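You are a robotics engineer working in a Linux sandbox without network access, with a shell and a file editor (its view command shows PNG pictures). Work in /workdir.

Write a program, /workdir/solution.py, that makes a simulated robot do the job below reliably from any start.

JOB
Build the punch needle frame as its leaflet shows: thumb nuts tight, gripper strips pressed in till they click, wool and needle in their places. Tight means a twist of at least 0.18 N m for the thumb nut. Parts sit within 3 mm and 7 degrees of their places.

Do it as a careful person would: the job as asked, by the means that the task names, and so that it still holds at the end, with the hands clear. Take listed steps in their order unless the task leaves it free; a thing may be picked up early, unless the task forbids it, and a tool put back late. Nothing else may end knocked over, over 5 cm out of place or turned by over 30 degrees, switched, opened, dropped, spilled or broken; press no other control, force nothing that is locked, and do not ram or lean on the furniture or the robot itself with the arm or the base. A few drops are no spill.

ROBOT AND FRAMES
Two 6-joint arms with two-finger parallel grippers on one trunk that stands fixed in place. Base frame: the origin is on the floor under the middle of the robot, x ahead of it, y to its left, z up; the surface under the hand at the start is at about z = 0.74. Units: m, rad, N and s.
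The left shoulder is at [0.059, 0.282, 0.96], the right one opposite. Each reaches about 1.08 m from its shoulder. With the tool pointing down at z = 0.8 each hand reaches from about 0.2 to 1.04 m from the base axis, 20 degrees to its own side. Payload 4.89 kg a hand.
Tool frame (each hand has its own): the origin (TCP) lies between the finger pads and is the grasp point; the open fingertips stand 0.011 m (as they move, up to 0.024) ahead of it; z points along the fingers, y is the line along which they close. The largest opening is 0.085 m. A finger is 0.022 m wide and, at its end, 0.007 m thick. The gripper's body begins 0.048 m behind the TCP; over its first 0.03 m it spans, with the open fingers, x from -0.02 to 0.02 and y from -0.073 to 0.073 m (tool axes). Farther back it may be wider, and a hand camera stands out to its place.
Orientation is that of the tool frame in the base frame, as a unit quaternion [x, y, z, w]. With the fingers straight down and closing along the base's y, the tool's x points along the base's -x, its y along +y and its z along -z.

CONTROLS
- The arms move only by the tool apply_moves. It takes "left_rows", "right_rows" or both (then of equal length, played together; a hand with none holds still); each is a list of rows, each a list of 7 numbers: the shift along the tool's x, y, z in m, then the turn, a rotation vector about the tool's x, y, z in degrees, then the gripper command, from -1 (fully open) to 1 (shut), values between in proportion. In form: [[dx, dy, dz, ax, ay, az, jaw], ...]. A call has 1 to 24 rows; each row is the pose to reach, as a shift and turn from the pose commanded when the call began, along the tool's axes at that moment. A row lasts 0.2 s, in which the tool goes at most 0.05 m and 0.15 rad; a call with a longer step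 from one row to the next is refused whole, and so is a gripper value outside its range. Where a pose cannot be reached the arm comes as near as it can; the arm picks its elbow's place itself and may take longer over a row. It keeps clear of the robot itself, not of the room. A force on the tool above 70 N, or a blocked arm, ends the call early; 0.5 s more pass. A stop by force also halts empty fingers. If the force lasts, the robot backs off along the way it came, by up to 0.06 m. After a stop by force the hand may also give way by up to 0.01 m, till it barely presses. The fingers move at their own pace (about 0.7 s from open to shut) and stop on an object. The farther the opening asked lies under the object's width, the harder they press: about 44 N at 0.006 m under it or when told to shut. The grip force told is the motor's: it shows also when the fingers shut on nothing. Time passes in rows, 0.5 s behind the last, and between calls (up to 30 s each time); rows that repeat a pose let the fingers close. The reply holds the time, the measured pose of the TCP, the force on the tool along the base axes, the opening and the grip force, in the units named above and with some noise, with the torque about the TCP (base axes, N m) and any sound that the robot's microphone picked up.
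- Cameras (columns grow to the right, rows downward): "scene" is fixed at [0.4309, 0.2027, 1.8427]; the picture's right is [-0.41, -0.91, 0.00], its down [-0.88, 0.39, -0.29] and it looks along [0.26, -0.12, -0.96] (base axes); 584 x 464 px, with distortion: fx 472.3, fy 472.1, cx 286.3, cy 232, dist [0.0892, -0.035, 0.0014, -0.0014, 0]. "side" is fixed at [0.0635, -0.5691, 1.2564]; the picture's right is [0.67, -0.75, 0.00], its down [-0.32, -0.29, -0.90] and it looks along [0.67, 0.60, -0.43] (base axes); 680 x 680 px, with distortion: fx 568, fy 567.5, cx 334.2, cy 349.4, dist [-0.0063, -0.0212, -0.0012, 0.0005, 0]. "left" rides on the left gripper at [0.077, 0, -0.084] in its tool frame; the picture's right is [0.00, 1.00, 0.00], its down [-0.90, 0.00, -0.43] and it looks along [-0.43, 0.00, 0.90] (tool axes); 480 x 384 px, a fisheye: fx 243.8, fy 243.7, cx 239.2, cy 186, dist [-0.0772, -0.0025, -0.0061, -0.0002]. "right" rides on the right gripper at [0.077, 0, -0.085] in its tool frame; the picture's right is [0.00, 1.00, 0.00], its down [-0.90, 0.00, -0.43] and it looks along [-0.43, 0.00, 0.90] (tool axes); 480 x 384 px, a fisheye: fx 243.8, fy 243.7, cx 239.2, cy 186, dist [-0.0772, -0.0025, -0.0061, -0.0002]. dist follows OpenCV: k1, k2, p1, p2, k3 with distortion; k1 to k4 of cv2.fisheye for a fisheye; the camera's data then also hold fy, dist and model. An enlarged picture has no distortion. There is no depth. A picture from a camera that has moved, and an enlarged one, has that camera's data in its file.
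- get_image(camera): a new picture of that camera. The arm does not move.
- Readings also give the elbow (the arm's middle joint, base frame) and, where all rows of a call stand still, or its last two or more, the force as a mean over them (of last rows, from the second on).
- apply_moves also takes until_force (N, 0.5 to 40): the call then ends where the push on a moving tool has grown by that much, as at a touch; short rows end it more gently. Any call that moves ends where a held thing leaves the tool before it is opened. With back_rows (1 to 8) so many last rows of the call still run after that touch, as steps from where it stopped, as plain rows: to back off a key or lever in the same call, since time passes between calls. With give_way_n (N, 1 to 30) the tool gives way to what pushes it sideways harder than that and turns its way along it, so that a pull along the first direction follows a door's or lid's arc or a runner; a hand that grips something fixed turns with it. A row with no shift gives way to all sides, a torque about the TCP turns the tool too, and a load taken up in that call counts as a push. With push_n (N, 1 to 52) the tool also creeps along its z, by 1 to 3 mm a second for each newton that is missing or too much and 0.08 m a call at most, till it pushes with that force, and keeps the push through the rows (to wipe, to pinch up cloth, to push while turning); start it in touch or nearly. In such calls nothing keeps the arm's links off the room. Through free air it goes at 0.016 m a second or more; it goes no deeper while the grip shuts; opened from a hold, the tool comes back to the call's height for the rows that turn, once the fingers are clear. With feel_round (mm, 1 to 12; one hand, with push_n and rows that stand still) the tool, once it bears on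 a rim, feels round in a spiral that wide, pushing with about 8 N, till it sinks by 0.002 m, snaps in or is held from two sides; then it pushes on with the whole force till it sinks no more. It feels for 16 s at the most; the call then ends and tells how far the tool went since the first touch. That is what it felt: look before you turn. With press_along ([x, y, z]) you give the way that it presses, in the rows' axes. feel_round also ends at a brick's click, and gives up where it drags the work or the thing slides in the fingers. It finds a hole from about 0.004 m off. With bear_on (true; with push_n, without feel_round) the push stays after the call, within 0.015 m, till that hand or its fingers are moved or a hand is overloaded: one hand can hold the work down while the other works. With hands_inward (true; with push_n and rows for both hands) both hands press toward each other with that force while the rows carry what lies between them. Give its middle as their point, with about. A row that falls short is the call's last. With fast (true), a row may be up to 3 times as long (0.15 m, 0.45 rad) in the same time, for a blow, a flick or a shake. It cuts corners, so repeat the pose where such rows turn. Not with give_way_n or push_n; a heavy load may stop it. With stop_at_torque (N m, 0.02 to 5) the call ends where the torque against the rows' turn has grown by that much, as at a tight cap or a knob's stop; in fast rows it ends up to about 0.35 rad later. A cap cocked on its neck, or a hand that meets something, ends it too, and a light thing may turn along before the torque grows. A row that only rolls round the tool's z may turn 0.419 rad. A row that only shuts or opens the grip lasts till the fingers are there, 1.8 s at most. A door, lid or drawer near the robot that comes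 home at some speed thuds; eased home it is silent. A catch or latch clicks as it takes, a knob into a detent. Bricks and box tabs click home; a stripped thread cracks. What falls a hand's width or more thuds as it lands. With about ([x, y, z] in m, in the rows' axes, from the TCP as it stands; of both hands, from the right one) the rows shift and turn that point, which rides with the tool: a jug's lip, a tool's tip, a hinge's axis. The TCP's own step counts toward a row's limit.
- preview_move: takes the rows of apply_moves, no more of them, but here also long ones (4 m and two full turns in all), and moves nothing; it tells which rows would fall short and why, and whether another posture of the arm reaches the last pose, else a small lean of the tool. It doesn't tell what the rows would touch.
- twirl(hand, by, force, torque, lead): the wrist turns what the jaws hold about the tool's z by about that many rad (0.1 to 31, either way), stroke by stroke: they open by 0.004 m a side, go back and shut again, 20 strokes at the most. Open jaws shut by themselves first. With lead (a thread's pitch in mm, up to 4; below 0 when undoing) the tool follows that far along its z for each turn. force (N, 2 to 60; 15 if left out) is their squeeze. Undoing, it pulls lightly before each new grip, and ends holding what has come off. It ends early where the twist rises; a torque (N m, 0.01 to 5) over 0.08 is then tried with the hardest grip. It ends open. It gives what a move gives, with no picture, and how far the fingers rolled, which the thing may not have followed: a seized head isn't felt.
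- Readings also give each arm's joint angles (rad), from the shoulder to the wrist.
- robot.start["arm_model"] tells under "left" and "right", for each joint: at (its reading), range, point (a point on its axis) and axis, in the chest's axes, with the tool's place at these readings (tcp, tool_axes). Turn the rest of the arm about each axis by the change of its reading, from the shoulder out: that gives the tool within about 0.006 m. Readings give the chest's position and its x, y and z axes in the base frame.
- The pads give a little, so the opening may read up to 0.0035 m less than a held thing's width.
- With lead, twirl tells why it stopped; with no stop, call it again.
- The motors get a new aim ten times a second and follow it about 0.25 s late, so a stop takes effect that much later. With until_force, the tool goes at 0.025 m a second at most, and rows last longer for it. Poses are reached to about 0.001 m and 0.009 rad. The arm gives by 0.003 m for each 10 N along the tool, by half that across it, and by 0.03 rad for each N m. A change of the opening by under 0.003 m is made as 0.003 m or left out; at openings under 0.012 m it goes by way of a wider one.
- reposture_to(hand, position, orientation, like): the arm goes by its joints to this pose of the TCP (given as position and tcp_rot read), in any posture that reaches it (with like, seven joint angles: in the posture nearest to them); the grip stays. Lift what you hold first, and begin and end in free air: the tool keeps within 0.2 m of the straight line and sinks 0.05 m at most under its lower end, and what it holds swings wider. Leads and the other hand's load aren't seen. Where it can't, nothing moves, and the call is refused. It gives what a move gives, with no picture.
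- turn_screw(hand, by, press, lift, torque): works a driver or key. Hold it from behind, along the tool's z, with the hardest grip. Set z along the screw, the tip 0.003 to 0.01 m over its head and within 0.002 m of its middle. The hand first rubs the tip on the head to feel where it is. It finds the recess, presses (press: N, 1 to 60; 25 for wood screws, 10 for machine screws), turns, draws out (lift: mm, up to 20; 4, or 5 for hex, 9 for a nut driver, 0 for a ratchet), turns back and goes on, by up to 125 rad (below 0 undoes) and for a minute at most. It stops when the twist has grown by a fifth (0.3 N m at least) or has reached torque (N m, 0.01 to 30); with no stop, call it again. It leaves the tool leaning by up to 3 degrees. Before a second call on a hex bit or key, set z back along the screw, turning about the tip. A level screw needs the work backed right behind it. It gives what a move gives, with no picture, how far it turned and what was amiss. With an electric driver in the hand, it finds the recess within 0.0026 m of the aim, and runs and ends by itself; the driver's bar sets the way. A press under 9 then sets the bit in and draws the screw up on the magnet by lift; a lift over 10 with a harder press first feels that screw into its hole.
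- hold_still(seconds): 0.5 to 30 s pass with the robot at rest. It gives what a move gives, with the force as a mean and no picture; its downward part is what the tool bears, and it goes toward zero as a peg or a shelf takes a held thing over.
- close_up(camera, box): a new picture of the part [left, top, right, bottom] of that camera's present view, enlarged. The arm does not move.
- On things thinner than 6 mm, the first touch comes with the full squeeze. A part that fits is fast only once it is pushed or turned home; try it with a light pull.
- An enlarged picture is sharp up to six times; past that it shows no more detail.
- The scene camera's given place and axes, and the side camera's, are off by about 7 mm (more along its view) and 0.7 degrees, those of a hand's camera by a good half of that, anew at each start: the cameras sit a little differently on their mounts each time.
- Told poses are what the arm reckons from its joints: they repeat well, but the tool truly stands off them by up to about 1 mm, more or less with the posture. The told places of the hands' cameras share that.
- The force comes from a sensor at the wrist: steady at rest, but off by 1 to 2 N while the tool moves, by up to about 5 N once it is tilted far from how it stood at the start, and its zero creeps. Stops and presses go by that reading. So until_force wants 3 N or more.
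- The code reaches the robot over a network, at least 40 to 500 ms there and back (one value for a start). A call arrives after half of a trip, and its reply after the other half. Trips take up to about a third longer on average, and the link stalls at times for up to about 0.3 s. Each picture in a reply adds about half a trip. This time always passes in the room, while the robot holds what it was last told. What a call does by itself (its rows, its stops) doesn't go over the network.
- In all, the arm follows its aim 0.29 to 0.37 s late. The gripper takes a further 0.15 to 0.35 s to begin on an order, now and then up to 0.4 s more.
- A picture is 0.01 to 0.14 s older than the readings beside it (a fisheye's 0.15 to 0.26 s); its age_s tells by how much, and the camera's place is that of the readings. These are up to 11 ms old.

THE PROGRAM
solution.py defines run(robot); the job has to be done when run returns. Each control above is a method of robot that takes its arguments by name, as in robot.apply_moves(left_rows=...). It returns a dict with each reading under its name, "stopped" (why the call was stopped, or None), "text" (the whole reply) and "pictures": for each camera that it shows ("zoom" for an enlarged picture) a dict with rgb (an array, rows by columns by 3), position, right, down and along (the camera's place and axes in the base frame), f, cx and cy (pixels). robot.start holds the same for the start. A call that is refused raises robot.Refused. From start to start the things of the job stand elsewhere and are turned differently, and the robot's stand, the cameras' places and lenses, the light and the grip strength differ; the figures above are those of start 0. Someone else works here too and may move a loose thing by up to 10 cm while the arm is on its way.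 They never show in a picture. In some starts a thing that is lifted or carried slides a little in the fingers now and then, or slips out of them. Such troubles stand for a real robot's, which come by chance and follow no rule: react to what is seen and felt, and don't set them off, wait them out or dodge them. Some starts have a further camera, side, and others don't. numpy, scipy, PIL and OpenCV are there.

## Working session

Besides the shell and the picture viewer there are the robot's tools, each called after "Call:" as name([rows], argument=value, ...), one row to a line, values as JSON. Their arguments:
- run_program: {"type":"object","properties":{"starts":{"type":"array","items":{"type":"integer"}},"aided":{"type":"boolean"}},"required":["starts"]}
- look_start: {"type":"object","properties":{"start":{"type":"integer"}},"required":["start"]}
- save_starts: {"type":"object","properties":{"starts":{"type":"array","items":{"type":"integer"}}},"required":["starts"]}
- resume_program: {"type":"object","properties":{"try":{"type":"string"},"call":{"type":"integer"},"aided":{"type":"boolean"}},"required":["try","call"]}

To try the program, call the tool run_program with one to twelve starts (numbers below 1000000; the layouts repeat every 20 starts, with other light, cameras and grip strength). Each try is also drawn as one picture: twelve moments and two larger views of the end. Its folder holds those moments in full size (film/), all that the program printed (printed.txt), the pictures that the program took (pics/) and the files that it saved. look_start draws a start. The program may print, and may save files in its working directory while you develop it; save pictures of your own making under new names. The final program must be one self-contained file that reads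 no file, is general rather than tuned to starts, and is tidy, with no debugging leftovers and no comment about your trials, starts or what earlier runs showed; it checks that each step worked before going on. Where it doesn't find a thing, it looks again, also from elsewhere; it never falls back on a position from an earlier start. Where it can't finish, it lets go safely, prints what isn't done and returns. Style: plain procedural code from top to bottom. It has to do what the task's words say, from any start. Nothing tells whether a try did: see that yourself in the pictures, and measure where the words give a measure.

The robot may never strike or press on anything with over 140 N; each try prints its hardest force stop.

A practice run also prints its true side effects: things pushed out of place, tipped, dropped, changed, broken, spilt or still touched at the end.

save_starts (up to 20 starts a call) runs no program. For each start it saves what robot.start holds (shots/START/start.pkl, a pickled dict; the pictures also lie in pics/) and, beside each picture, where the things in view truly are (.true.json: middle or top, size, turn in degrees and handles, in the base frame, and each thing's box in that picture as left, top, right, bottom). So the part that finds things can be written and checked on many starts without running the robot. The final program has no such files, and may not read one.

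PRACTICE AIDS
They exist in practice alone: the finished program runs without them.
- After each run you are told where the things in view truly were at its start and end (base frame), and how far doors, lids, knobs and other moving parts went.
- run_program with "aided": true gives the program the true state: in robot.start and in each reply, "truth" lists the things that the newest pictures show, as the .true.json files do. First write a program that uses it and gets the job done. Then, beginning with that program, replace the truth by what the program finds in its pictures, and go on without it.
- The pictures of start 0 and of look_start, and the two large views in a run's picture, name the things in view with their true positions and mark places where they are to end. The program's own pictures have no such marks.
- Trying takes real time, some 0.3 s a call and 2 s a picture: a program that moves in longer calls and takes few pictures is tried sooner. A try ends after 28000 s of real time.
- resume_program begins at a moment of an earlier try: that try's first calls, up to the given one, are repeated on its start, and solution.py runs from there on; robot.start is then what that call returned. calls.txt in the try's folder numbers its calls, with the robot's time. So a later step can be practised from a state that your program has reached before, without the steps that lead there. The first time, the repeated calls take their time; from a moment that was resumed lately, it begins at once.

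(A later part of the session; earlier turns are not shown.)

```bash
cd /workdir && cat src/p2_see.py
```

```text
# ---------------------------------------------------------------- seeing

LENS = pose((0.077, 0, -0.0845), (0, -0.4457, 0)) @ pose(turn=(0, 0, np.pi / 2))
SIGHT = unit(np.array([-0.22, 0, 1]))
mount = {hand: np.eye(4) for hand in HANDS}
wood = {hand: np.array([0.23, -0.37, 5.24]) for hand in HANDS}


def pixels(picture, points):
    """Where points, given in the camera's frame, show in the picture."""
    return points[..., :2] / np.maximum(points[..., 2:], 1e-3) * picture["f"] + picture["centre"]


def eye_of(picture):
    return picture["told"] @ mount[picture["hand"]]


def sample(image, at):
    """The image at those pixels, and which of them lie in it."""
    column, row = np.rint(at[..., 0]).astype(int), np.rint(at[..., 1]).astype(int)
    inside = (column > 2) & (row > 2) & (column < image.shape[1] - 3) & (row < image.shape[0] - 3)
    return image[row * inside, column * inside], inside


def snap(hand, points, margin=0.01):
    """An enlarged picture of the points, with a mask of what the hands leave free."""
    camera = link["cameras"][hand]
    local = put(inv(tool[hand] @ LENS), points)
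    angle = np.minimum(np.arctan2(norm(local[:, :2], axis=1), local[:, 2]), 0.8)
    at = unit(local[:, :2]) * (angle * (1 + camera["dist"][0] * angle ** 2) * camera["f"])[:, None]
    height, width = camera["rgb"].shape[:2]
    half = np.clip(np.ptp(at, axis=0).max() / 2 + margin / norm(local, axis=1).min() * camera["f"], 30, 165)
    middle = (at.min(0) + at.max(0)) / 2 + [camera["cx"], camera["cy"]]
    middle = np.clip(middle, half, [width - half, height - half])
    shot = call("close_up", camera=hand, box=[int(v) for v in (*middle - half, *middle + half)])["pictures"]["zoom"]
    axes = Rotation.from_matrix(np.stack([shot["right"], shot["down"], shot["along"]], 1))
    picture = dict(hand=hand, told=pose(shot["position"], axes.as_rotvec()), f=shot["f"],
                   centre=np.array([shot["cx"], shot["cy"]]), rgb=shot["rgb"], maps={},
                   smooth=cv2.GaussianBlur(shot["rgb"].astype(np.float32), (0, 0), 0.7))
    free = np.ones(shot["rgb"].shape[:2], np.uint8)
    for block in gripper(readings[hand + "_opening"])[:9]:
        corners = put(inv(eye_of(picture)) @ tool[hand], shell(block, 1.0, -0.002))
        at = np.clip(pixels(picture, corners), -3000, 3000).astype(np.int32)
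        cv2.fillConvexPoly(free, cv2.convexHull(at), 0)
    picture["free"] = free
    picture["beside"] = [(gripper(readings[OTHER[hand] + "_opening"]), tool[OTHER[hand]])]
    return picture


def outline(kind, eye):
    """Points and directions along the edges that an eye (in the thing's frame) sees of it."""
    edges = [kind["edges"]]
    for block in kind["solids"][kind["solids"][:, 6] > 0]:
        away = (eye - block[:3])[:2]
        radius_at_eye = block[3:5].mean() + (block[4] - block[3]) * (eye[2] - block[2]) / (2 * block[5])
        for side in (-1, 1) if norm(away) > 1.1 * abs(radius_at_eye) else ():
            angle = np.arctan2(away[1], away[0]) + side * np.arccos(radius_at_eye / norm(away))
            out = np.array([np.cos(angle), np.sin(angle), 0])
            edges.append(stroke(block[:3] + out * block[3] - UP * block[5],
                                block[:3] + out * block[4] + UP * block[5], kind["spacing"]))
    edges = np.vstack(edges)
    return edges[~hidden(kind["own"], edges[:, :3], eye, 0.0003)]


def screens(picture, thing):
    """What may hide a thing in a picture: the other things, held or not, and the other hand."""
    return pack(picture["beside"] + [(t["kind"]["solids"], t["pose"]) for t in things if t is not thing])


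def unhidden(picture, screen, seen_as, points):
    """Which of a thing's points show; seen_as is its pose in the camera's frame."""
    eye = eye_of(picture)
    free, inside = sample(picture["free"], pixels(picture, put(seen_as, points)))
    return inside & (free > 0) & ~hidden(screen, put(eye @ seen_as, points), eye[:3, 3], 0.0007)


def match_edges(picture, kind, screen, seen_as, width):
    """Pairs the outline with the steps in colour nearby: points, normals, pixels and weights."""
    edges = outline(kind, inv(seen_as)[:3, 3])
    edges = edges[unhidden(picture, screen, seen_as, edges[:, :3])]
    at = pixels(picture, put(seen_as, edges[:, :3]))
    along = unit(pixels(picture, put(seen_as, edges[:, :3] + 1e-4 * edges[:, 3:])) - at)
    normal = along[:, ::-1] * [1, -1]
    if not len(edges):
        return edges[:, :3], normal, at, np.zeros(0)
    offsets = np.arange(-int(2.5 * width) - 3, int(2.5 * width) + 4)
    profile = 0
    for aside in (-1.2, 0, 1.2):
        line = ((at + aside * along)[:, None] + offsets[:, None] * normal[:, None]).astype(np.float32)
        profile += cv2.remap(picture["smooth"], line, None, cv2.INTER_LINEAR, borderMode=cv2.BORDER_REPLICATE) / 3
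    change = norm(profile[:, 2:] - profile[:, :-2], axis=2)
    before, here, after = change[:, :-2], change[:, 1:-1], change[:, 2:]
    peak = (here > before) & (here >= after) & (here > 7)
    offsets = offsets[2:-2] + peak * 0.5 * (before - after) / np.minimum(before - 2 * here + after, -1e-6)
    best = np.arange(len(at)), (np.minimum(here * peak, 60) * np.exp(-0.5 * (offsets / (1.5 * width)) ** 2)).argmax(1)
    return edges[:, :3], normal, at + offsets[best][:, None] * normal, np.minimum((here * peak)[best], 40) / 40


def align(views, seen_as, leeway, reach):
    """Fits x so that for each of the views (picture, thing) the thing, at its pose seen_as(x) in the camera's
    frame, meets the edges. leeway is how far each x is likely from 0; reach is how far off the edges may be, in m."""
    x, leeway = np.zeros(len(leeway)), np.array(leeway)
    screen = [screens(picture, thing) for picture, thing in views]
    widest = max(reach * p["f"] / norm(put(T, t["kind"]["middle"])) for (p, t), T in zip(views, seen_as(x)))
    for width in np.r_[np.geomspace(max(widest, 1.5), 1, 6), 1]:
        pairs = [match_edges(p, t["kind"], s, T, width) for (p, t), s, T in zip(views, screen, seen_as(x))]

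        def misfit(x):
            return np.concatenate([((pixels(p, put(T, points)) - at) * normal).sum(1)
                                   for (p, _), T, (points, normal, at, _) in zip(views, seen_as(x), pairs)])

        errors, strength, step = misfit(x), np.concatenate([pair[3] for pair in pairs]), 0 * x
        slopes = np.stack([(misfit(x + 1e-5 * axis) - errors) / 1e-5 for axis in np.eye(len(x))], 1)
        for _ in range(6):
            weights = 0.1 * strength / (1 + ((errors + slopes @ step) / width) ** 2) ** 2 / width
            normal_matrix = slopes.T @ (slopes * weights[:, None]) + np.diag(leeway ** -2.0)
            step = -np.linalg.solve(normal_matrix, slopes.T @ (weights * errors) + x / leeway ** 2)
        x = x + step
    return x


def tints(rgb):
    logs = np.log(rgb.astype(np.float32) + 8)
    return np.stack([logs[..., 0] - logs[..., 1], logs[..., 2] - logs[..., 1], logs[..., 1]], -1)


def likeness(rgb, hand, kind):
    """From 0 to 1: how well colours go with that kind of thing."""
    tint, spread = kind["tint"]
    glare = np.interp(rgb[..., :1], (240, 253), (1, 1.8))
    return np.exp(-(((tints(rgb) - wood[hand] - tint) / spread / glare) ** 2).sum(-1) ** 2 / 8)


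def quality(picture, parts):
    """From 0 to 1: how well the picture's edges and colours bear out the parts at their poses."""
    found = []
    for part in parts:
        kind, seen_as, screen = part["kind"], inv(eye_of(picture)) @ part["pose"], screens(picture, part)
        slack = max(1.2, 0.0007 * picture["f"] / norm(put(seen_as, kind["middle"])))
        points, normal, at, strength = match_edges(picture, kind, screen, seen_as, slack / 1.2)
        met = (norm(pixels(picture, put(seen_as, points)) - at, axis=1) < slack) * np.minimum(2 * strength, 1)
        skin = kind["skin"][~hidden(kind["own"], kind["skin"], inv(seen_as)[:3, 3], 0.0003)]
        skin = skin[unhidden(picture, screen, seen_as, skin)]
        colours = sample(picture["smooth"], pixels(picture, put(seen_as, skin)))[0]
        found.append((met, normal, likeness(colours, picture["hand"], kind)))
    met, normal, alike = (np.concatenate(column) for column in zip(*found))
    if len(met) < 20 or len(alike) < 3:
        return 0.0
    weakest = np.linalg.eigvals(inv(normal.T @ normal + np.eye(2)) @ ((normal.T * met) @ normal + 0.5 * np.eye(2))).real.min()
    return met.mean() ** 0.65 * weakest ** 0.35 * min(1, 0.5 + alike.mean())


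def refit(pictures, thing, leeway, reach, frame=None):
    """Corrects a thing's pose (the base's with the legs and rails on it); leeway holds for shifts and turns
    in frame (default: about its middle, in base axes). Returns the worst of the pictures' qualities."""
    frame = pose(middle_of(thing)) if frame is None else frame
    move(thing, thing["pose"])
    parts = [thing] + [t for t in riders(thing) if t["name"] in ("leg", "long rail", "short rail")]
    views = list(itertools.product(pictures, parts))
    chains = [(inv(eye_of(p)) @ frame, inv(frame) @ t["pose"]) for p, t in views]

    def seen_as(x):
        change = pose(x[:3], x[3:])
        return [outer @ change @ inner for outer, inner in chains]

    x = align(views, seen_as, leeway, reach)
    move(thing, frame @ pose(x[:3], x[3:]) @ chains[0][1])
    return min(quality(picture, parts) for picture in pictures)


def settle(pictures, thing, leeway, scatter, tries, frame=None):
    """Refits a thing, and until the fit is clear does so again from poses scattered around; keeps the best."""
    frame = pose(middle_of(thing)) if frame is None else frame
    start, chance = thing["pose"], np.random.default_rng(0)
    best = (-1, 0.0, start)
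    for k in range(tries):
        size = 0 if k < 2 else 0.3 + 0.7 * k / tries
        x = size * chance.normal(size=6) * scatter
        around = best[2] if k % 2 else start
        thing["pose"] = frame @ pose(x[:3], x[3:]) @ inv(frame) @ around
        score = refit(pictures, thing, leeway, 0.003, frame)
        change = inv(frame) @ thing["pose"] @ inv(start) @ frame
        far = norm(np.r_[change[:3, 3], turn_of(change)] / np.add(scatter, leeway))
        best = max(best, (score - 0.04 * far, score, thing["pose"]), key=lambda trial: trial[0])
        if best[1] > CLEAR:
            break
    move(thing, best[2])
    return best[1]


def coarse_maps(picture, scale):
    """The picture shrunk, and for eight directions how clear an edge runs near each pixel."""
    if scale not in picture["maps"]:
        small = cv2.resize(picture["smooth"], None, fx=scale, fy=scale, interpolation=cv2.INTER_AREA)
        dx, dy = (cv2.Sobel(small, -1, *order) / 4 for order in ((1, 0), (0, 1)))
        change = [norm(np.cos(a) * dx + np.sin(a) * dy, axis=2) for a in np.arange(8) * np.pi / 8]
        clear = np.clip((np.stack(change, -1) - np.stack(change[4:] + change[:4], -1) - 4) / 24, 0, 1)
        clear = 0.6 * cv2.dilate(clear, np.ones((3, 3))) + 0.4 * clear
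        free = cv2.resize(picture["free"], small.shape[1::-1], interpolation=cv2.INTER_NEAREST)
        picture["maps"][scale] = small, np.float32(np.vstack(clear.transpose(2, 0, 1))), np.float32(free)
    return picture["maps"][scale]


def guesses(picture, name, around, radius, rests):
    """Likely poses of such a thing within radius of a point, each after its rough score."""
    kind, eye = KINDS[name], eye_of(picture)
    view, step = inv(eye), np.clip(kind["size"] / 50, 0.002, 0.006)
    scale = min(1.0, round(2 * norm(eye[:3, 3] - around) / picture["f"] / step * 20) / 20 + 0.05)
    small, clear, free = coarse_maps(picture, scale)
    alike = np.float32(likeness(small, picture["hand"], kind)) * free
    offsets = grid(*[np.arange(-radius, radius + step, step)] * 2)
    spots = np.c_[offsets + around[:2], floor_at(offsets + around[:2]) if name not in FIXTURES else 0 * offsets[:, 0] + TABLE]
    for other in named(*HOLDS) if name in HOLDS else ():
        spots = spots[distances(other["kind"]["own"], put(inv(other["pose"]), spots + 0.007 * UP)).min(0) > 0.004]

    def where(points, shifts):
        """The shrunk picture's pixels of the points, for each of the shifts."""
        local = [np.add.outer(a, b, dtype=np.float32) for a, b in zip(put(view, shifts).T, view[:3, :3] @ points.T)]
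        zoom, centre = np.float32(picture["f"] * scale) / local[2], np.float32((picture["centre"] + 0.5) * scale - 0.5)
        return local[0] * zoom + centre[0], local[1] * zoom + centre[1]

    def read(image, at):
        return cv2.remap(image, *at, cv2.INTER_NEAREST)

    found = []
    for rest in rests:
        upright = rest[2, 2] > 0.9
        span = 2 * np.pi / (kind["folds"] if upright else 1)
        extent = norm(put(rest, kind["hull"])[:, :2], axis=1).max()
        yaws = np.linspace(0, span, 1 if upright and kind["folds"] > 4 else int(span * extent / step / 1.5) + 1, endpoint=False)
        wide = int(0.008 / step * 4) + 1
        hopeful, inside = sample(cv2.dilate(alike, np.ones((wide, wide))), np.hstack(where(put(rest, [kind["middle"]]), spots)))
        places = spots[inside & (hopeful > 0.5)]
        tiles = np.floor((places[:, :2] - around[:2]) / max(0.08, extent) + 0.5) @ [1, 100]
        for tile, yaw in itertools.product(np.unique(tiles), yaws):
            shifts = places[tiles == tile]
            T = flat(0, 0, 0, yaw) @ rest
            local_eye = put(inv(T), eye[:3, 3] - shifts.mean(0))
            skin = kind["skin"][::len(kind["skin"]) // 60 + 1]
            at = where(put(T, skin[~hidden(kind["own"], skin, local_eye, 0.0003)]), shifts)
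            colour = np.minimum(read(alike, at).sum(1) / np.maximum(read(free, at).sum(1), 1) / 0.7, 1)
            shifts, colour = shifts[colour > 0.5], colour[colour > 0.5]
            if not len(shifts):
                continue
            edges = outline(kind, local_eye)
            edges = edges[::len(edges) // 70 + 1]
            at = where(put(T, edges[:, :3]), shifts)
            ahead = where(put(T, edges[:, :3] + 1e-3 * edges[:, 3:]), shifts[:1])
            direction = np.rint(np.arctan2(at[0][:1] - ahead[0], ahead[1] - at[1][:1]) * 8 / np.pi) % 8
            shown = read(free, at)
            edge = (read(clear, (at[0], at[1] + direction * len(free))) * shown).sum(1)
            scores = colour * edge / np.maximum(shown.sum(1), 0.8 * len(edges))
            found += [(scores[i], shifted(T, shifts[i])) for i in np.argsort(-scores)[:40] if scores[i] > 0.25]
    best = []
    for score, T in sorted(found, key=lambda pair: -pair[0]):
        if len(best) < 10 and all(norm((T - S)[:3, 3]) > 4 * step or (T * S)[:3, :3].sum() < 2.7 for _, S in best):
            best.append((score, T))
    return best


LEVEL = (0.01, 0.01, 0.001, 0.002, 0.002, 0.1)
UNSURE = (0.01, 0.01, 0.008, 0.015, 0.015, 0.1)
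CLOSE = (0.002, 0.002, 0.001, 0.002, 0.002, 0.02)
GOOD, CLEAR = 0.45, 0.76
# Stages of a fit (see measure): flat or anyhow on the table; unmoved, slid or swung in the fingers.
LYING = [(0, (0.004, 0.004, 0.001, 0.002, 0.002, 0.04), (0.004, 0.004, 0.001, 0, 0, 0.04), 6),
         (CLEAR, (0.005, 0.005, 0.005, 0.04, 0.04, 0.05), (0.005, 0.005, 0.005, 0.06, 0.06, 0.06), 16)]
HELD = [(0, (0.001, 0.0005, 0.0003, 0.002, 0.003, 0.004), (0, 0, 0, 0, 0, 0), 1),
        (CLEAR, (0.003, 0.001, 0.001, 0.004, 0.03, 0.01), (0.007, 0, 0.007, 0, 0.15, 0), 36),
        (GOOD, (0.003, 0.001, 0.003, 0.004, 0.1, 0.01), (0.007, 0, 0.007, 0, 0.9, 0), 50)]


def overlaps(thing, other):
    """Whether two things would take up the same room."""
    return any((distances(b["kind"]["own"], put(inv(b["pose"]) @ a["pose"], a["kind"]["core"])).min(0) < 0).mean() > 0.2
               for a, b in ((thing, other), (other, thing)))


def spot(views, name, count, upset=False, leeway=LEVEL):
    """Adds up to count such things, the clearest in the views (picture, point, radius); returns them."""
    kind, trials, spotted = KINDS[name], [], []
    for picture, around, radius in views:
        for rough, T in guesses(picture, name, around, radius, kind["rests"][:None if upset else 1]):
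            trial = dict(name=name, kind=kind, pose=T)
            score = refit([picture], trial, leeway, np.clip(kind["size"] / 60, 0.002, 0.005))
            if score > GOOD:
                trials.append((score + 2 * rough, picture, trial))
    for rank, picture, trial in sorted(trials, key=lambda entry: -entry[0]):
        if len(spotted) < count and not any(overlaps(trial, t) for t in things if t["name"] != "rack"):
            spotted.append(add(name, trial["pose"]))
            spotted[-1]["score"] = settle([picture], spotted[-1], leeway, (0.003, 0.003, 0, 0, 0, 0.01), 10)
    return spotted


def viewpoint(hand, point, distance, like):
    """A tool pose, as like the given one as reach and room allow, whose camera looks at the point."""
    leans = [(0, 0, 0)] + [size * np.array([np.cos(a), np.sin(a), 0]) for size in (0.2, 0.4, 0.6) for a in np.arange(8) * np.pi / 4]
    poses, costs = [], []
    for lean, yaw in itertools.product(leans, np.arange(-5, 7) * np.pi / 6):
        T = pose(turn=lean) @ flat(0, 0, 0, yaw) @ pose(turn=turn_of(like))
        poses.append(shifted(T, point - put(T, LENS[:3, 3] + distance * SIGHT)))
        costs.append(norm(lean) + 0.3 * abs(yaw))
    spare, _, _, joints = posture(hand, np.array(poses))
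    packed, balls = obstacles(), hand_balls(hand)
    usable = (spare > 0.01) & (arm_clearance(packed, joints) > 0.02)
    for k in np.argsort(costs):
        if usable[k] and poses[k][2, 2] < -0.5 and clearance(packed, poses[k], balls, 0.02) >= 0.02:
            return poses[k]
    raise Setback(f"the {hand} hand cannot look there")


def look(hand, point, distance, radius, like=DOWN):
    """Goes to look at what lies within radius of a point."""
    travel(hand, viewpoint(hand, point, distance, like))
    return snap(hand, point + radius * np.array([[1, 0, 0], [-1, 0, 0], [0, 1, 0], [0, -1, 0]]), 0)


def calibrate(hand, base):
    """Finds how the camera truly sits on the hand, and the wood's colour, from views of the base."""
    pictures, sightings = [], []
    for yaw, lean, aside, distance in ((0, 0, 0, 0.4), (1.4, 0.3, 0.04, 0.3), (0, -0.3, 0, 0.27), (-1.4, 0, -0.04, 0.3)):
        point = put(base["pose"], (aside, 0, 0))
        like = flat(0, 0, 0, yaw) @ DOWN @ pose(turn=(0, lean, 0))
        picture = look(hand, point, distance, 0.2, like)
        before = base["pose"]
        forget(base)
        seen = spot([(picture, before[:3, 3], 0.025)], "base", 1, leeway=UNSURE)
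        things[:] = [t for t in things if t["name"] != "base"] + [base]
        if seen:
            pictures.append(picture)
            sightings.append(inv(eye_of(picture)) @ seen[0]["pose"])
    if len(pictures) < 3:
        raise Setback("the base does not show where it was")
    corners = shell(base["kind"]["solids"][0], 1.0)
    leeway = np.array([0.02, 0.02, 0.001, 1e-4, 1e-4, 0.1] + [0.004] * 3 + [0.008] * 3)

    def seen_as(x):
        return [inv(p["told"] @ pose(x[6:9], x[9:])) @ base["pose"] @ pose(x[:3], x[3:6]) for p in pictures]

    def misfit(x):
        errors = [pixels(p, put(T, corners)) - pixels(p, put(S, corners)) for p, T, S in zip(pictures, seen_as(x), sightings)]
        return np.r_[np.ravel(errors) / 3, x / leeway]

    rough = least_squares(misfit, np.zeros(12), x_scale=leeway, loss="soft_l1").x
    x = rough + align([(picture, base) for picture in pictures], lambda x: seen_as(rough + x), leeway, 0.004)
    base["pose"], mount[hand] = base["pose"] @ pose(x[:3], x[3:6]), pose(x[6:9], x[9:])
    if min(quality(picture, [base]) for picture in pictures) < GOOD:
        raise Setback("the views of the base do not agree")
    board = put(inv(eye_of(pictures[0])) @ base["pose"], grid(np.linspace(-0.12, 0.1, 20), np.linspace(-0.06, 0.06, 20), [0]))
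    wood[hand] = np.median(tints(sample(pictures[0]["smooth"], pixels(pictures[0], board))[0]), 0)


def find_pins(pictures, strip):
    """Rolls a strip's pose to the side on which the pictures show its rows of pins."""
    kind, T = strip["kind"], strip["pose"]
    along = np.arange(0.005 - kind["size"] / 2, kind["size"] / 2 - 0.005, 0.0005)
    rolls = [turned(T, T[:3, 0] * k * np.pi / 2, middle_of(strip)) for k in range(4)]
    ripples = []
    for roll in rolls:
        ripple = 0
        for picture, row in itertools.product(pictures, (-0.0035, 0, 0.0035)):
            seen_as, strongest = inv(eye_of(picture)) @ roll, 0
            for line in (grid(along, [row + aside], [height]) for aside in (-7e-4, 0, 7e-4) for height in (0.0145, 0.0153)):
                shows = unhidden(picture, screens(picture, strip), seen_as, line)
                shows &= ~hidden(kind["own"], line, inv(seen_as)[:3, 3], 0)
                if shows.sum() > 60:
                    grey = sample(picture["rgb"], pixels(picture, put(seen_as, line[shows])))[0].mean(1)
                    steps = np.clip(np.diff(grey), -60, 60)
                    strongest = max(strongest, abs((steps * np.exp(2j * np.pi * along[shows][1:] / 0.004)).mean()))
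            ripple += strongest
        ripples.append(ripple)
    strip["ripples"] = ripples
    if max(ripples) < 2:
        ripples = [-roll[2, 2] for roll in rolls]
    strip["pose"] = rolls[int(np.argmax(ripples))]


def nearer_hand(point):
    return "left" if point[1] > 0.05 else "right"


def picture_of(hand, thing, margin=0.02):
    return snap(hand, put(thing["pose"], thing["kind"]["hull"]), margin)


def two_views(hand, thing, margin):
    """Pictures of a thing from aslant and from above."""
    length = thing["pose"][:3, 2 if thing["kind"]["folds"] > 2 else 0]
    yaw = np.arctan(length[1] / (length[0] + 1e-9)) if abs(length[2]) < 0.7 else 0
    pictures = []
    for lean in ((0.4 * HANDS[hand], 0, 0), (0, 0, 0)):
        like = flat(0, 0, 0, yaw) @ DOWN @ pose(turn=lean)
        travel(hand, viewpoint(hand, middle_of(thing), 0.19 + 0.35 * thing["kind"]["size"], like))
        pictures.append(picture_of(hand, thing, margin))
    return pictures


def measure(pictures, thing, stages=LYING, frame=None):
    """Fits a thing with more and more freedom while the fit is not good enough for the next stage to be
    left out; a freer fit counts only if it is clearly better. Returns the quality."""
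    start, score = thing["pose"], -1
    for enough, leeway, scatter, tries in stages:
        if score < enough:
            kept, thing["pose"] = thing["pose"], thing["pose"] if score > GOOD else start
            freer = settle(pictures, thing, leeway, scatter, tries, frame)
            thing["pose"], score = (thing["pose"], freer) if freer > score + 0.06 else (kept, score)
    return score


def examine(thing):
    """Measures a loose thing from two sides; forgets it if the pictures do not bear it out."""
    pictures = two_views(nearer_hand(middle_of(thing)), thing, 0.03)
    score = measure(pictures, thing)
    if "strip" in thing["name"]:
        find_pins(pictures, thing)
        score = measure(pictures, thing)
    if score < GOOD:
        forget(thing)
        raise Setback(f"the {thing['name']} is not where it was seen")
    level(thing)
    return thing


def level(thing):
    """Takes a thing that lies nearly flat to lie quite flat."""
    T = thing["pose"]
    axis = np.abs(T[2, :3]).argmax()
    lean = np.cross(T[:3, axis] * np.sign(T[2, axis]), UP)
    if norm(lean) < 0.05 and norm(lean) * thing["kind"]["size"] < 0.004:
        thing["pose"] = turned(T, lean, middle_of(thing))


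def hunt(name, hint):
    """Searches the table for such a thing, near the hint first, and again from other sides."""
    centre = named("base")[0]["pose"][:3, 3]
    points = grid(centre[0] + np.array([-0.24, 0.02]), centre[1] + np.arange(-2, 3) * 0.27, [TABLE])
    points = [np.r_[hint[:2], TABLE], *points[np.argsort(norm(points - hint, axis=1))]]
    for yaw, point in itertools.product((0, 1.5), points):
        try:
            picture = look(nearer_hand(point), point, 0.36, 0.2, flat(0, 0, 0, yaw) @ DOWN)
        except Setback:
            continue
        for thing in spot([(picture, point, 0.19)], name, 1, upset=True):
            try:
                return examine(thing)
            except Setback:
                forget(thing)
    raise Setback(f"no {name} was found")


def find_base():
    """Finds the base and sets up both hand cameras on it."""
    for x, y, yaw in ((0.72, 0.1, 0), (0.62, -0.15, 0), (0.62, 0.35, 0), (0.72, 0.1, 1.5), (0.55, 0.1, -1.5)):
        point = np.array([x, y, TABLE])
        for base in spot([(look(nearer_hand(point), point, 0.5, 0.3, flat(0, 0, 0, yaw) @ DOWN), point, 0.2)],
                         "base", 1, leeway=UNSURE):
            base["pose"] = flat(*base["pose"][:2, 3], TABLE + 0.024, turn_of(base["pose"])[2])
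            try:
                for hand in HANDS:
                    calibrate(hand, base)
                return base
            except Setback:
                forget(base)
    raise Setback("the base was not found")


def find_trays(base):
    """Finds the trays around the base; returns the views taken."""
    views = []
    for hand, x, y in (("right", -0.06, -0.33), ("right", -0.2, 0), ("left", -0.05, 0.36)):
        point = np.r_[base["pose"][:2, 3] + [x, y], TABLE]
        views.append((look(hand, point, 0.45, 0.26), point))
    things[:] = [t for t in things if "tray" not in t["name"]]
    for (picture, point), name in zip(views, ("wide tray", "narrow tray", "wide tray")):
        spot([(picture, point, 0.14)], name, 1)
    return views


def survey(base):
    """Finds the trays and the parts in and near them."""
    views, racks = find_trays(base), []
    for holder, (picture, _), yaw in itertools.product(named("wide tray"), views[::2], (0, np.pi)):
        T = holder["pose"] @ flat(0, 0, 0, yaw)
        trials = [dict(name=name, kind=KINDS[name], pose=T @ socket) for name, socket in SOCKETS]
        racks.append((np.mean([refit([picture], trial, CLOSE, 0.002) for trial in trials]), T))
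    if racks and max(score for score, _ in racks) > 0.3:
        T = max(racks, key=lambda pair: pair[0])[1]
        for name, socket in [("rack", np.eye(4))] + SOCKETS:
            add(name, T @ socket)
    for name, count in (("wool", 1), ("nut", 4), ("long strip", 2), ("short strip", 2), ("long rail", 2), ("short rail", 2)):
        spot([(picture, point, 0.3) for picture, point in views], name, count, upset="strip" in name)
```

```bash
cd /workdir && cat src/p3_plan.py
```

```text
# ---------------------------------------------------------------- planning

# Where a part may be held: the point (mm), the axis across which the fingers close, the width there,
# and how far the fingertips may reach past the point.
RAIL_HOLDS = [((x, 0, 10), 1, 30, (7, 3, -1)) for x in (0, -35, 35, -65, 65)]
RAIL_HOLDS += [((x, 0, 10), 2, 20, (10, 4)) for x in (0, -35, 35)]
STRIP_HOLDS = [((x, 0, 7), axis, width, (4, 2, -1.5)) for x in (0, -16, 16, -32, 32) for axis, width in ((1, 12), (2, 14))]
HOLDS = {
    "leg": [((0, 0, z), 1, 26, (14, 8, 2)) for z in (80, 55, 32)],
    "spindle": [((0, 0, z), 1, 10, (12, 2, -2)) for z in (70, 45, 14)],
    "needle": [((0, 0, 100), 1, 20, (18,)), ((0, 0, 72), 1, 21, (8, 2)), ((0, 0, 42), 1, 20.5, (8, 2))],
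    "wool": [((0, 0, 23), 1, 54, (12, 6))],
    "nut": [((0, 0, 10), 1, 27, (7, 4, 1))],
    "long rail": RAIL_HOLDS, "short rail": RAIL_HOLDS, "long strip": STRIP_HOLDS, "short strip": STRIP_HOLDS,
}
# How deep each part goes onto or into its place.
DEPTHS = {"leg": 0.018, "spindle": 0.019, "needle": 0.036, "wool": 0.066, "nut": 0.008,
          "long rail": 0.034, "short rail": 0.024, "long strip": 0.005, "short strip": 0.005}
SETTING_DOWN = 0.02
# How far above its place a part stands before it is turned or pressed home.
PROUD = {"nut": 0.006, "long strip": 0.0014, "short strip": 0.0014}


def grasps_of(name, known={}):
    """The tool poses in a part's frame that hold it, with their widths and what speaks against each."""
    if name not in known:
        kind, found = KINDS[name], []
        pad = grid(np.linspace(-0.01, 0.01, 6), [0], np.linspace(-0.029, -0.001, 15))
        for (point, axis, width, bites), tilt, flip in itertools.product(HOLDS[name], np.arange(24), (0, np.pi)):
            point, width = np.array(point) / 1000, width / 1000
            at = pose(point, ((axis - 1) * np.pi / 2, 0, 0)) @ DOWN @ pose(turn=(0, tilt * np.pi / 12, 0))
            for bite in bites:
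                tips = at @ flat(0, 0, bite / 1000, flip)
                grasp = tips @ pose((0, 0, -fingertip(width)))
                cover = (distances(kind["own"], put(tips, pad)).min(0) < 0).mean()
                if cover > 0.06 and clearance(kind["own"], grasp, gripper_balls(width + 0.006), 0.002) >= 0.002:
                    lever = norm(np.cross(point - kind["middle"], UP))
                    found.append((grasp, width, 0.6 * (1 - min(cover / 0.35, 1)) + 6 * lever + 2 * abs(point[2] - HOLDS[name][0][0][2] / 1000)))
        known[name] = [np.array(column) for column in zip(*found)]
    return known[name]


def twins(thing, T):
    """The poses in which the thing is the same as at T."""
    folds = thing["kind"]["folds"]
    return [T @ flat(0, 0, 0, 2 * np.pi * k / folds) for k in range(folds)]


def rate_grasps(hand, thing, T, lift, grasps=None):
    """For each grasp, with the thing at T or a twin of it: the least cost (inf if the hand cannot
    come there and rise by lift), with that twin and the opening to come and go with."""
    poses, widths, _ = grasps or grasps_of(thing["name"])
    costs, choices = np.full(len(poses), np.inf), [None] * len(poses)
    room = obstacles(thing)
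    around, with_it = (near(packed, T[:3, 3], 0.3) for packed in (room, obstacles(thing, [(thing["kind"]["solids"], T)])))
    for twin in twins(thing, T):
        tools = twin @ poses
        spare, roll, _, joints = posture(hand, tools)
        spare = np.minimum(spare, posture(hand, shifted(tools, lift * UP))[0])
        lean = np.arccos(np.clip(-tools[:, 2, 2], -1, 1))
        ease = lean + 0.04 * roll ** 2 + 25 * np.maximum(0.012 - spare, 0)
        for k in np.flatnonzero((spare > 0) & (lean < 1.1) & (ease < costs)):
            if arm_clearance(room, joints[k:k + 1])[0] < 0.01:
                continue
            shut = clearance(around, tools[k], gripper_balls(widths[k]), 0.003)
            for slack in (0.006, 0.003) if shut > 0.001 else ():
                balls, gap = gripper_balls(widths[k] + 2 * slack), shut
                for height in (0, 0.015, 0.04, 0.07):
                    if gap > 0.001:
                        gap = clearance(with_it, shifted(tools[k], min(height, lift) * UP), balls, gap)
                cost = ease[k] + 300 * (0.003 - gap) + 40 * (0.006 - slack)
                if gap > 0.001 and cost < costs[k]:
                    costs[k], choices[k] = cost, (twin, widths[k] + 2 * slack)
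                if gap >= shut:
                    break
    return costs, choices


def meeting(giver, first, second):
    """A pose for a part in the air at which both hands can hold it with those grasps, or None."""
    between = unit(second[:3, 2] - first[:3, 2]) * HANDS[giver]
    onto_y = pose(turn=unit(np.cross(between, [0, 1, 1e-6])) * np.arccos(np.clip(between[1], -1, 1)))
    centre, packed = named("base")[0]["pose"][:3, 3], obstacles()
    options = []
    for height, yaw, spin in itertools.product((0.9, 0.96, 1.02), (0, -0.4, 0.4), np.arange(18) * np.pi / 9):
        T = flat(0, 0, 0, yaw) @ pose(turn=(0, spin, 0)) @ onto_y
        T = shifted(T, [centre[0] - 0.16, 0.05, height] - put(T, (first + second)[:3, 3] / 2))
        options.append((abs(yaw) + 10 * height + (T @ first)[2, 2] + (T @ second)[2, 2], T))
    for _, T in sorted(options, key=lambda pair: pair[0]):
        for hand, grasp in ((giver, first), (OTHER[giver], second)):
            tools = np.array([T @ grasp, T @ grasp @ pose((0, 0, -0.07))])
            spare, _, _, joints = posture(hand, tools)
            if (spare.min() < 0.01 or tools[0, 2, 2] > 0.05 or arm_clearance(packed, joints).min() < 0.02
                    or clearance(packed, tools[0], gripper_balls(0.04), 0.02) < 0.02):
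                break
        else:
            return T
    return None


def can_share(first, first_width, second, second_width):
    """Whether a second hand can come in, hold on and let the first one go."""
    if first[:3, 2] @ second[:3, 2] > 0.26:
        return False
    blocks = pack([(gripper(first_width + extra), first) for extra in (0, 0.012)])
    return all(clearance(blocks, second @ pose((0, 0, -back)), gripper_balls(second_width + extra), 0.004) >= 0.004
               for back, extra in ((0, 0), (0, 0.012), (0.02, 0.012), (0.04, 0.012)))


def route(thing, goal, depth, passing=False, picks=None):
    """The cheapest way to take a thing to the goal, in one hand or passing it to the other; or None."""
    poses, widths, flaws = grasps_of(thing["name"])
    picks = picks or {hand: rate_grasps(hand, thing, thing["pose"], 0.05) for hand in HANDS}
    puts = {hand: rate_grasps(hand, thing, goal, depth + 0.025)[0] + flaws for hand in HANDS}
    options = []
    for hand, (costs, _) in picks.items():
        if passing:
            totals = (costs + flaws)[:, None] + puts[OTHER[hand]] + 1 + 1.5 * np.abs(poses[:, :3, 2] @ poses[:, :3, 2].T)
        else:
            totals = np.where(np.eye(len(costs)), costs + puts[hand], np.inf)
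        options += [(totals[i, j], hand, i, j) for i, j in zip(*np.nonzero(totals < np.inf))]
    for cost, hand, i, j in sorted(options)[:4000]:
        if not passing or (can_share(poses[i], widths[i], poses[j], widths[j]) and meeting(hand, poses[i], poses[j]) is not None):
            twin, opening = picks[hand][1][i]
            return dict(cost=cost, hand=hand, twin=twin, opening=opening, grasp=poses[i], width=widths[i],
                        second=(poses[j], widths[j]) if passing else None, goal=goal, depth=depth)
    return None


def resting_places(thing):
    """Poses, with their depths, where a thing can be put down for a while; mid-table ones first."""
    kind, base, packed = thing["kind"], named("base")[0], obstacles(thing)
    if thing["name"] == "leg":
        for x, y in CORNERS:
            T = base["pose"] @ flat(x / 1000, y / 1000, -0.018)
            if not any(norm((leg["pose"] - T)[:2, 3]) < 0.02 for leg in named("leg")):
                yield T, DEPTHS["leg"]
    rest = kind["rests"][1 if thing["name"] in ("leg", "spindle", "needle") else 0]
    places = []
    framed = any("rail" in t["name"] for t in riders(base))
    for holder in named(*FIXTURES[framed:]):
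        slab = holder["kind"]["solids"][0]
        for x, y, yaw in grid(*[np.arange(-3, 4) * half / 3.5 for half in slab[3:5]], (0, np.pi / 2)):
            T = holder["pose"] @ flat(x, y, slab[2] + slab[5], yaw) @ rest
            if (np.abs(put(inv(holder["pose"]) @ T, kind["hull"])[:, :2]) < slab[3:5] - 0.014).all():
                places.append(T)
    balls = np.c_[kind["hull"], 0 * kind["hull"][:, 0]]
    for T in sorted(places, key=lambda T: norm(T[:2, 3] - [0.55, 0.03])):
        if clearance(packed, shifted(T, 0.02 * UP), balls, 0.018) >= 0.018 and all(
                clearance(pack([(t["kind"]["solids"], t["pose"])]), T, balls, 0.018) >= 0.018
                for t in things if t is not thing and t["name"] not in FIXTURES):
            yield T, SETTING_DOWN


def plan(thing, goal):
    """The next carry that gets a thing to the goal: straight there, by way of a resting place
    that both hands reach, or from hand to hand. None if there is no way."""
    picks = {hand: rate_grasps(hand, thing, thing["pose"], 0.05) for hand in HANDS}
    if all(costs.min() == np.inf for costs, _ in picks.values()):
        return None
    depth = DEPTHS[thing["name"]]
    ways = [route(thing, goal, depth, picks=picks)]
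    for passing in (False, True):
        if passing and not any(ways):
            ways.append(route(thing, goal, depth, True, picks))
        for place, place_depth in itertools.islice(resting_places(thing), 4):
            if any(way and way["cost"] < 1.6 for way in ways) or (passing and any(ways)):
                break
            first = route(thing, place, place_depth, passing, picks)
            before, thing["pose"] = thing["pose"], place
            then = first and route(thing, goal, depth)
            thing["pose"] = before
            if then:
                ways.append(dict(first, cost=first["cost"] + then["cost"] + 0.6))
    return min(filter(None, ways), key=lambda way: way["cost"], default=None)
```

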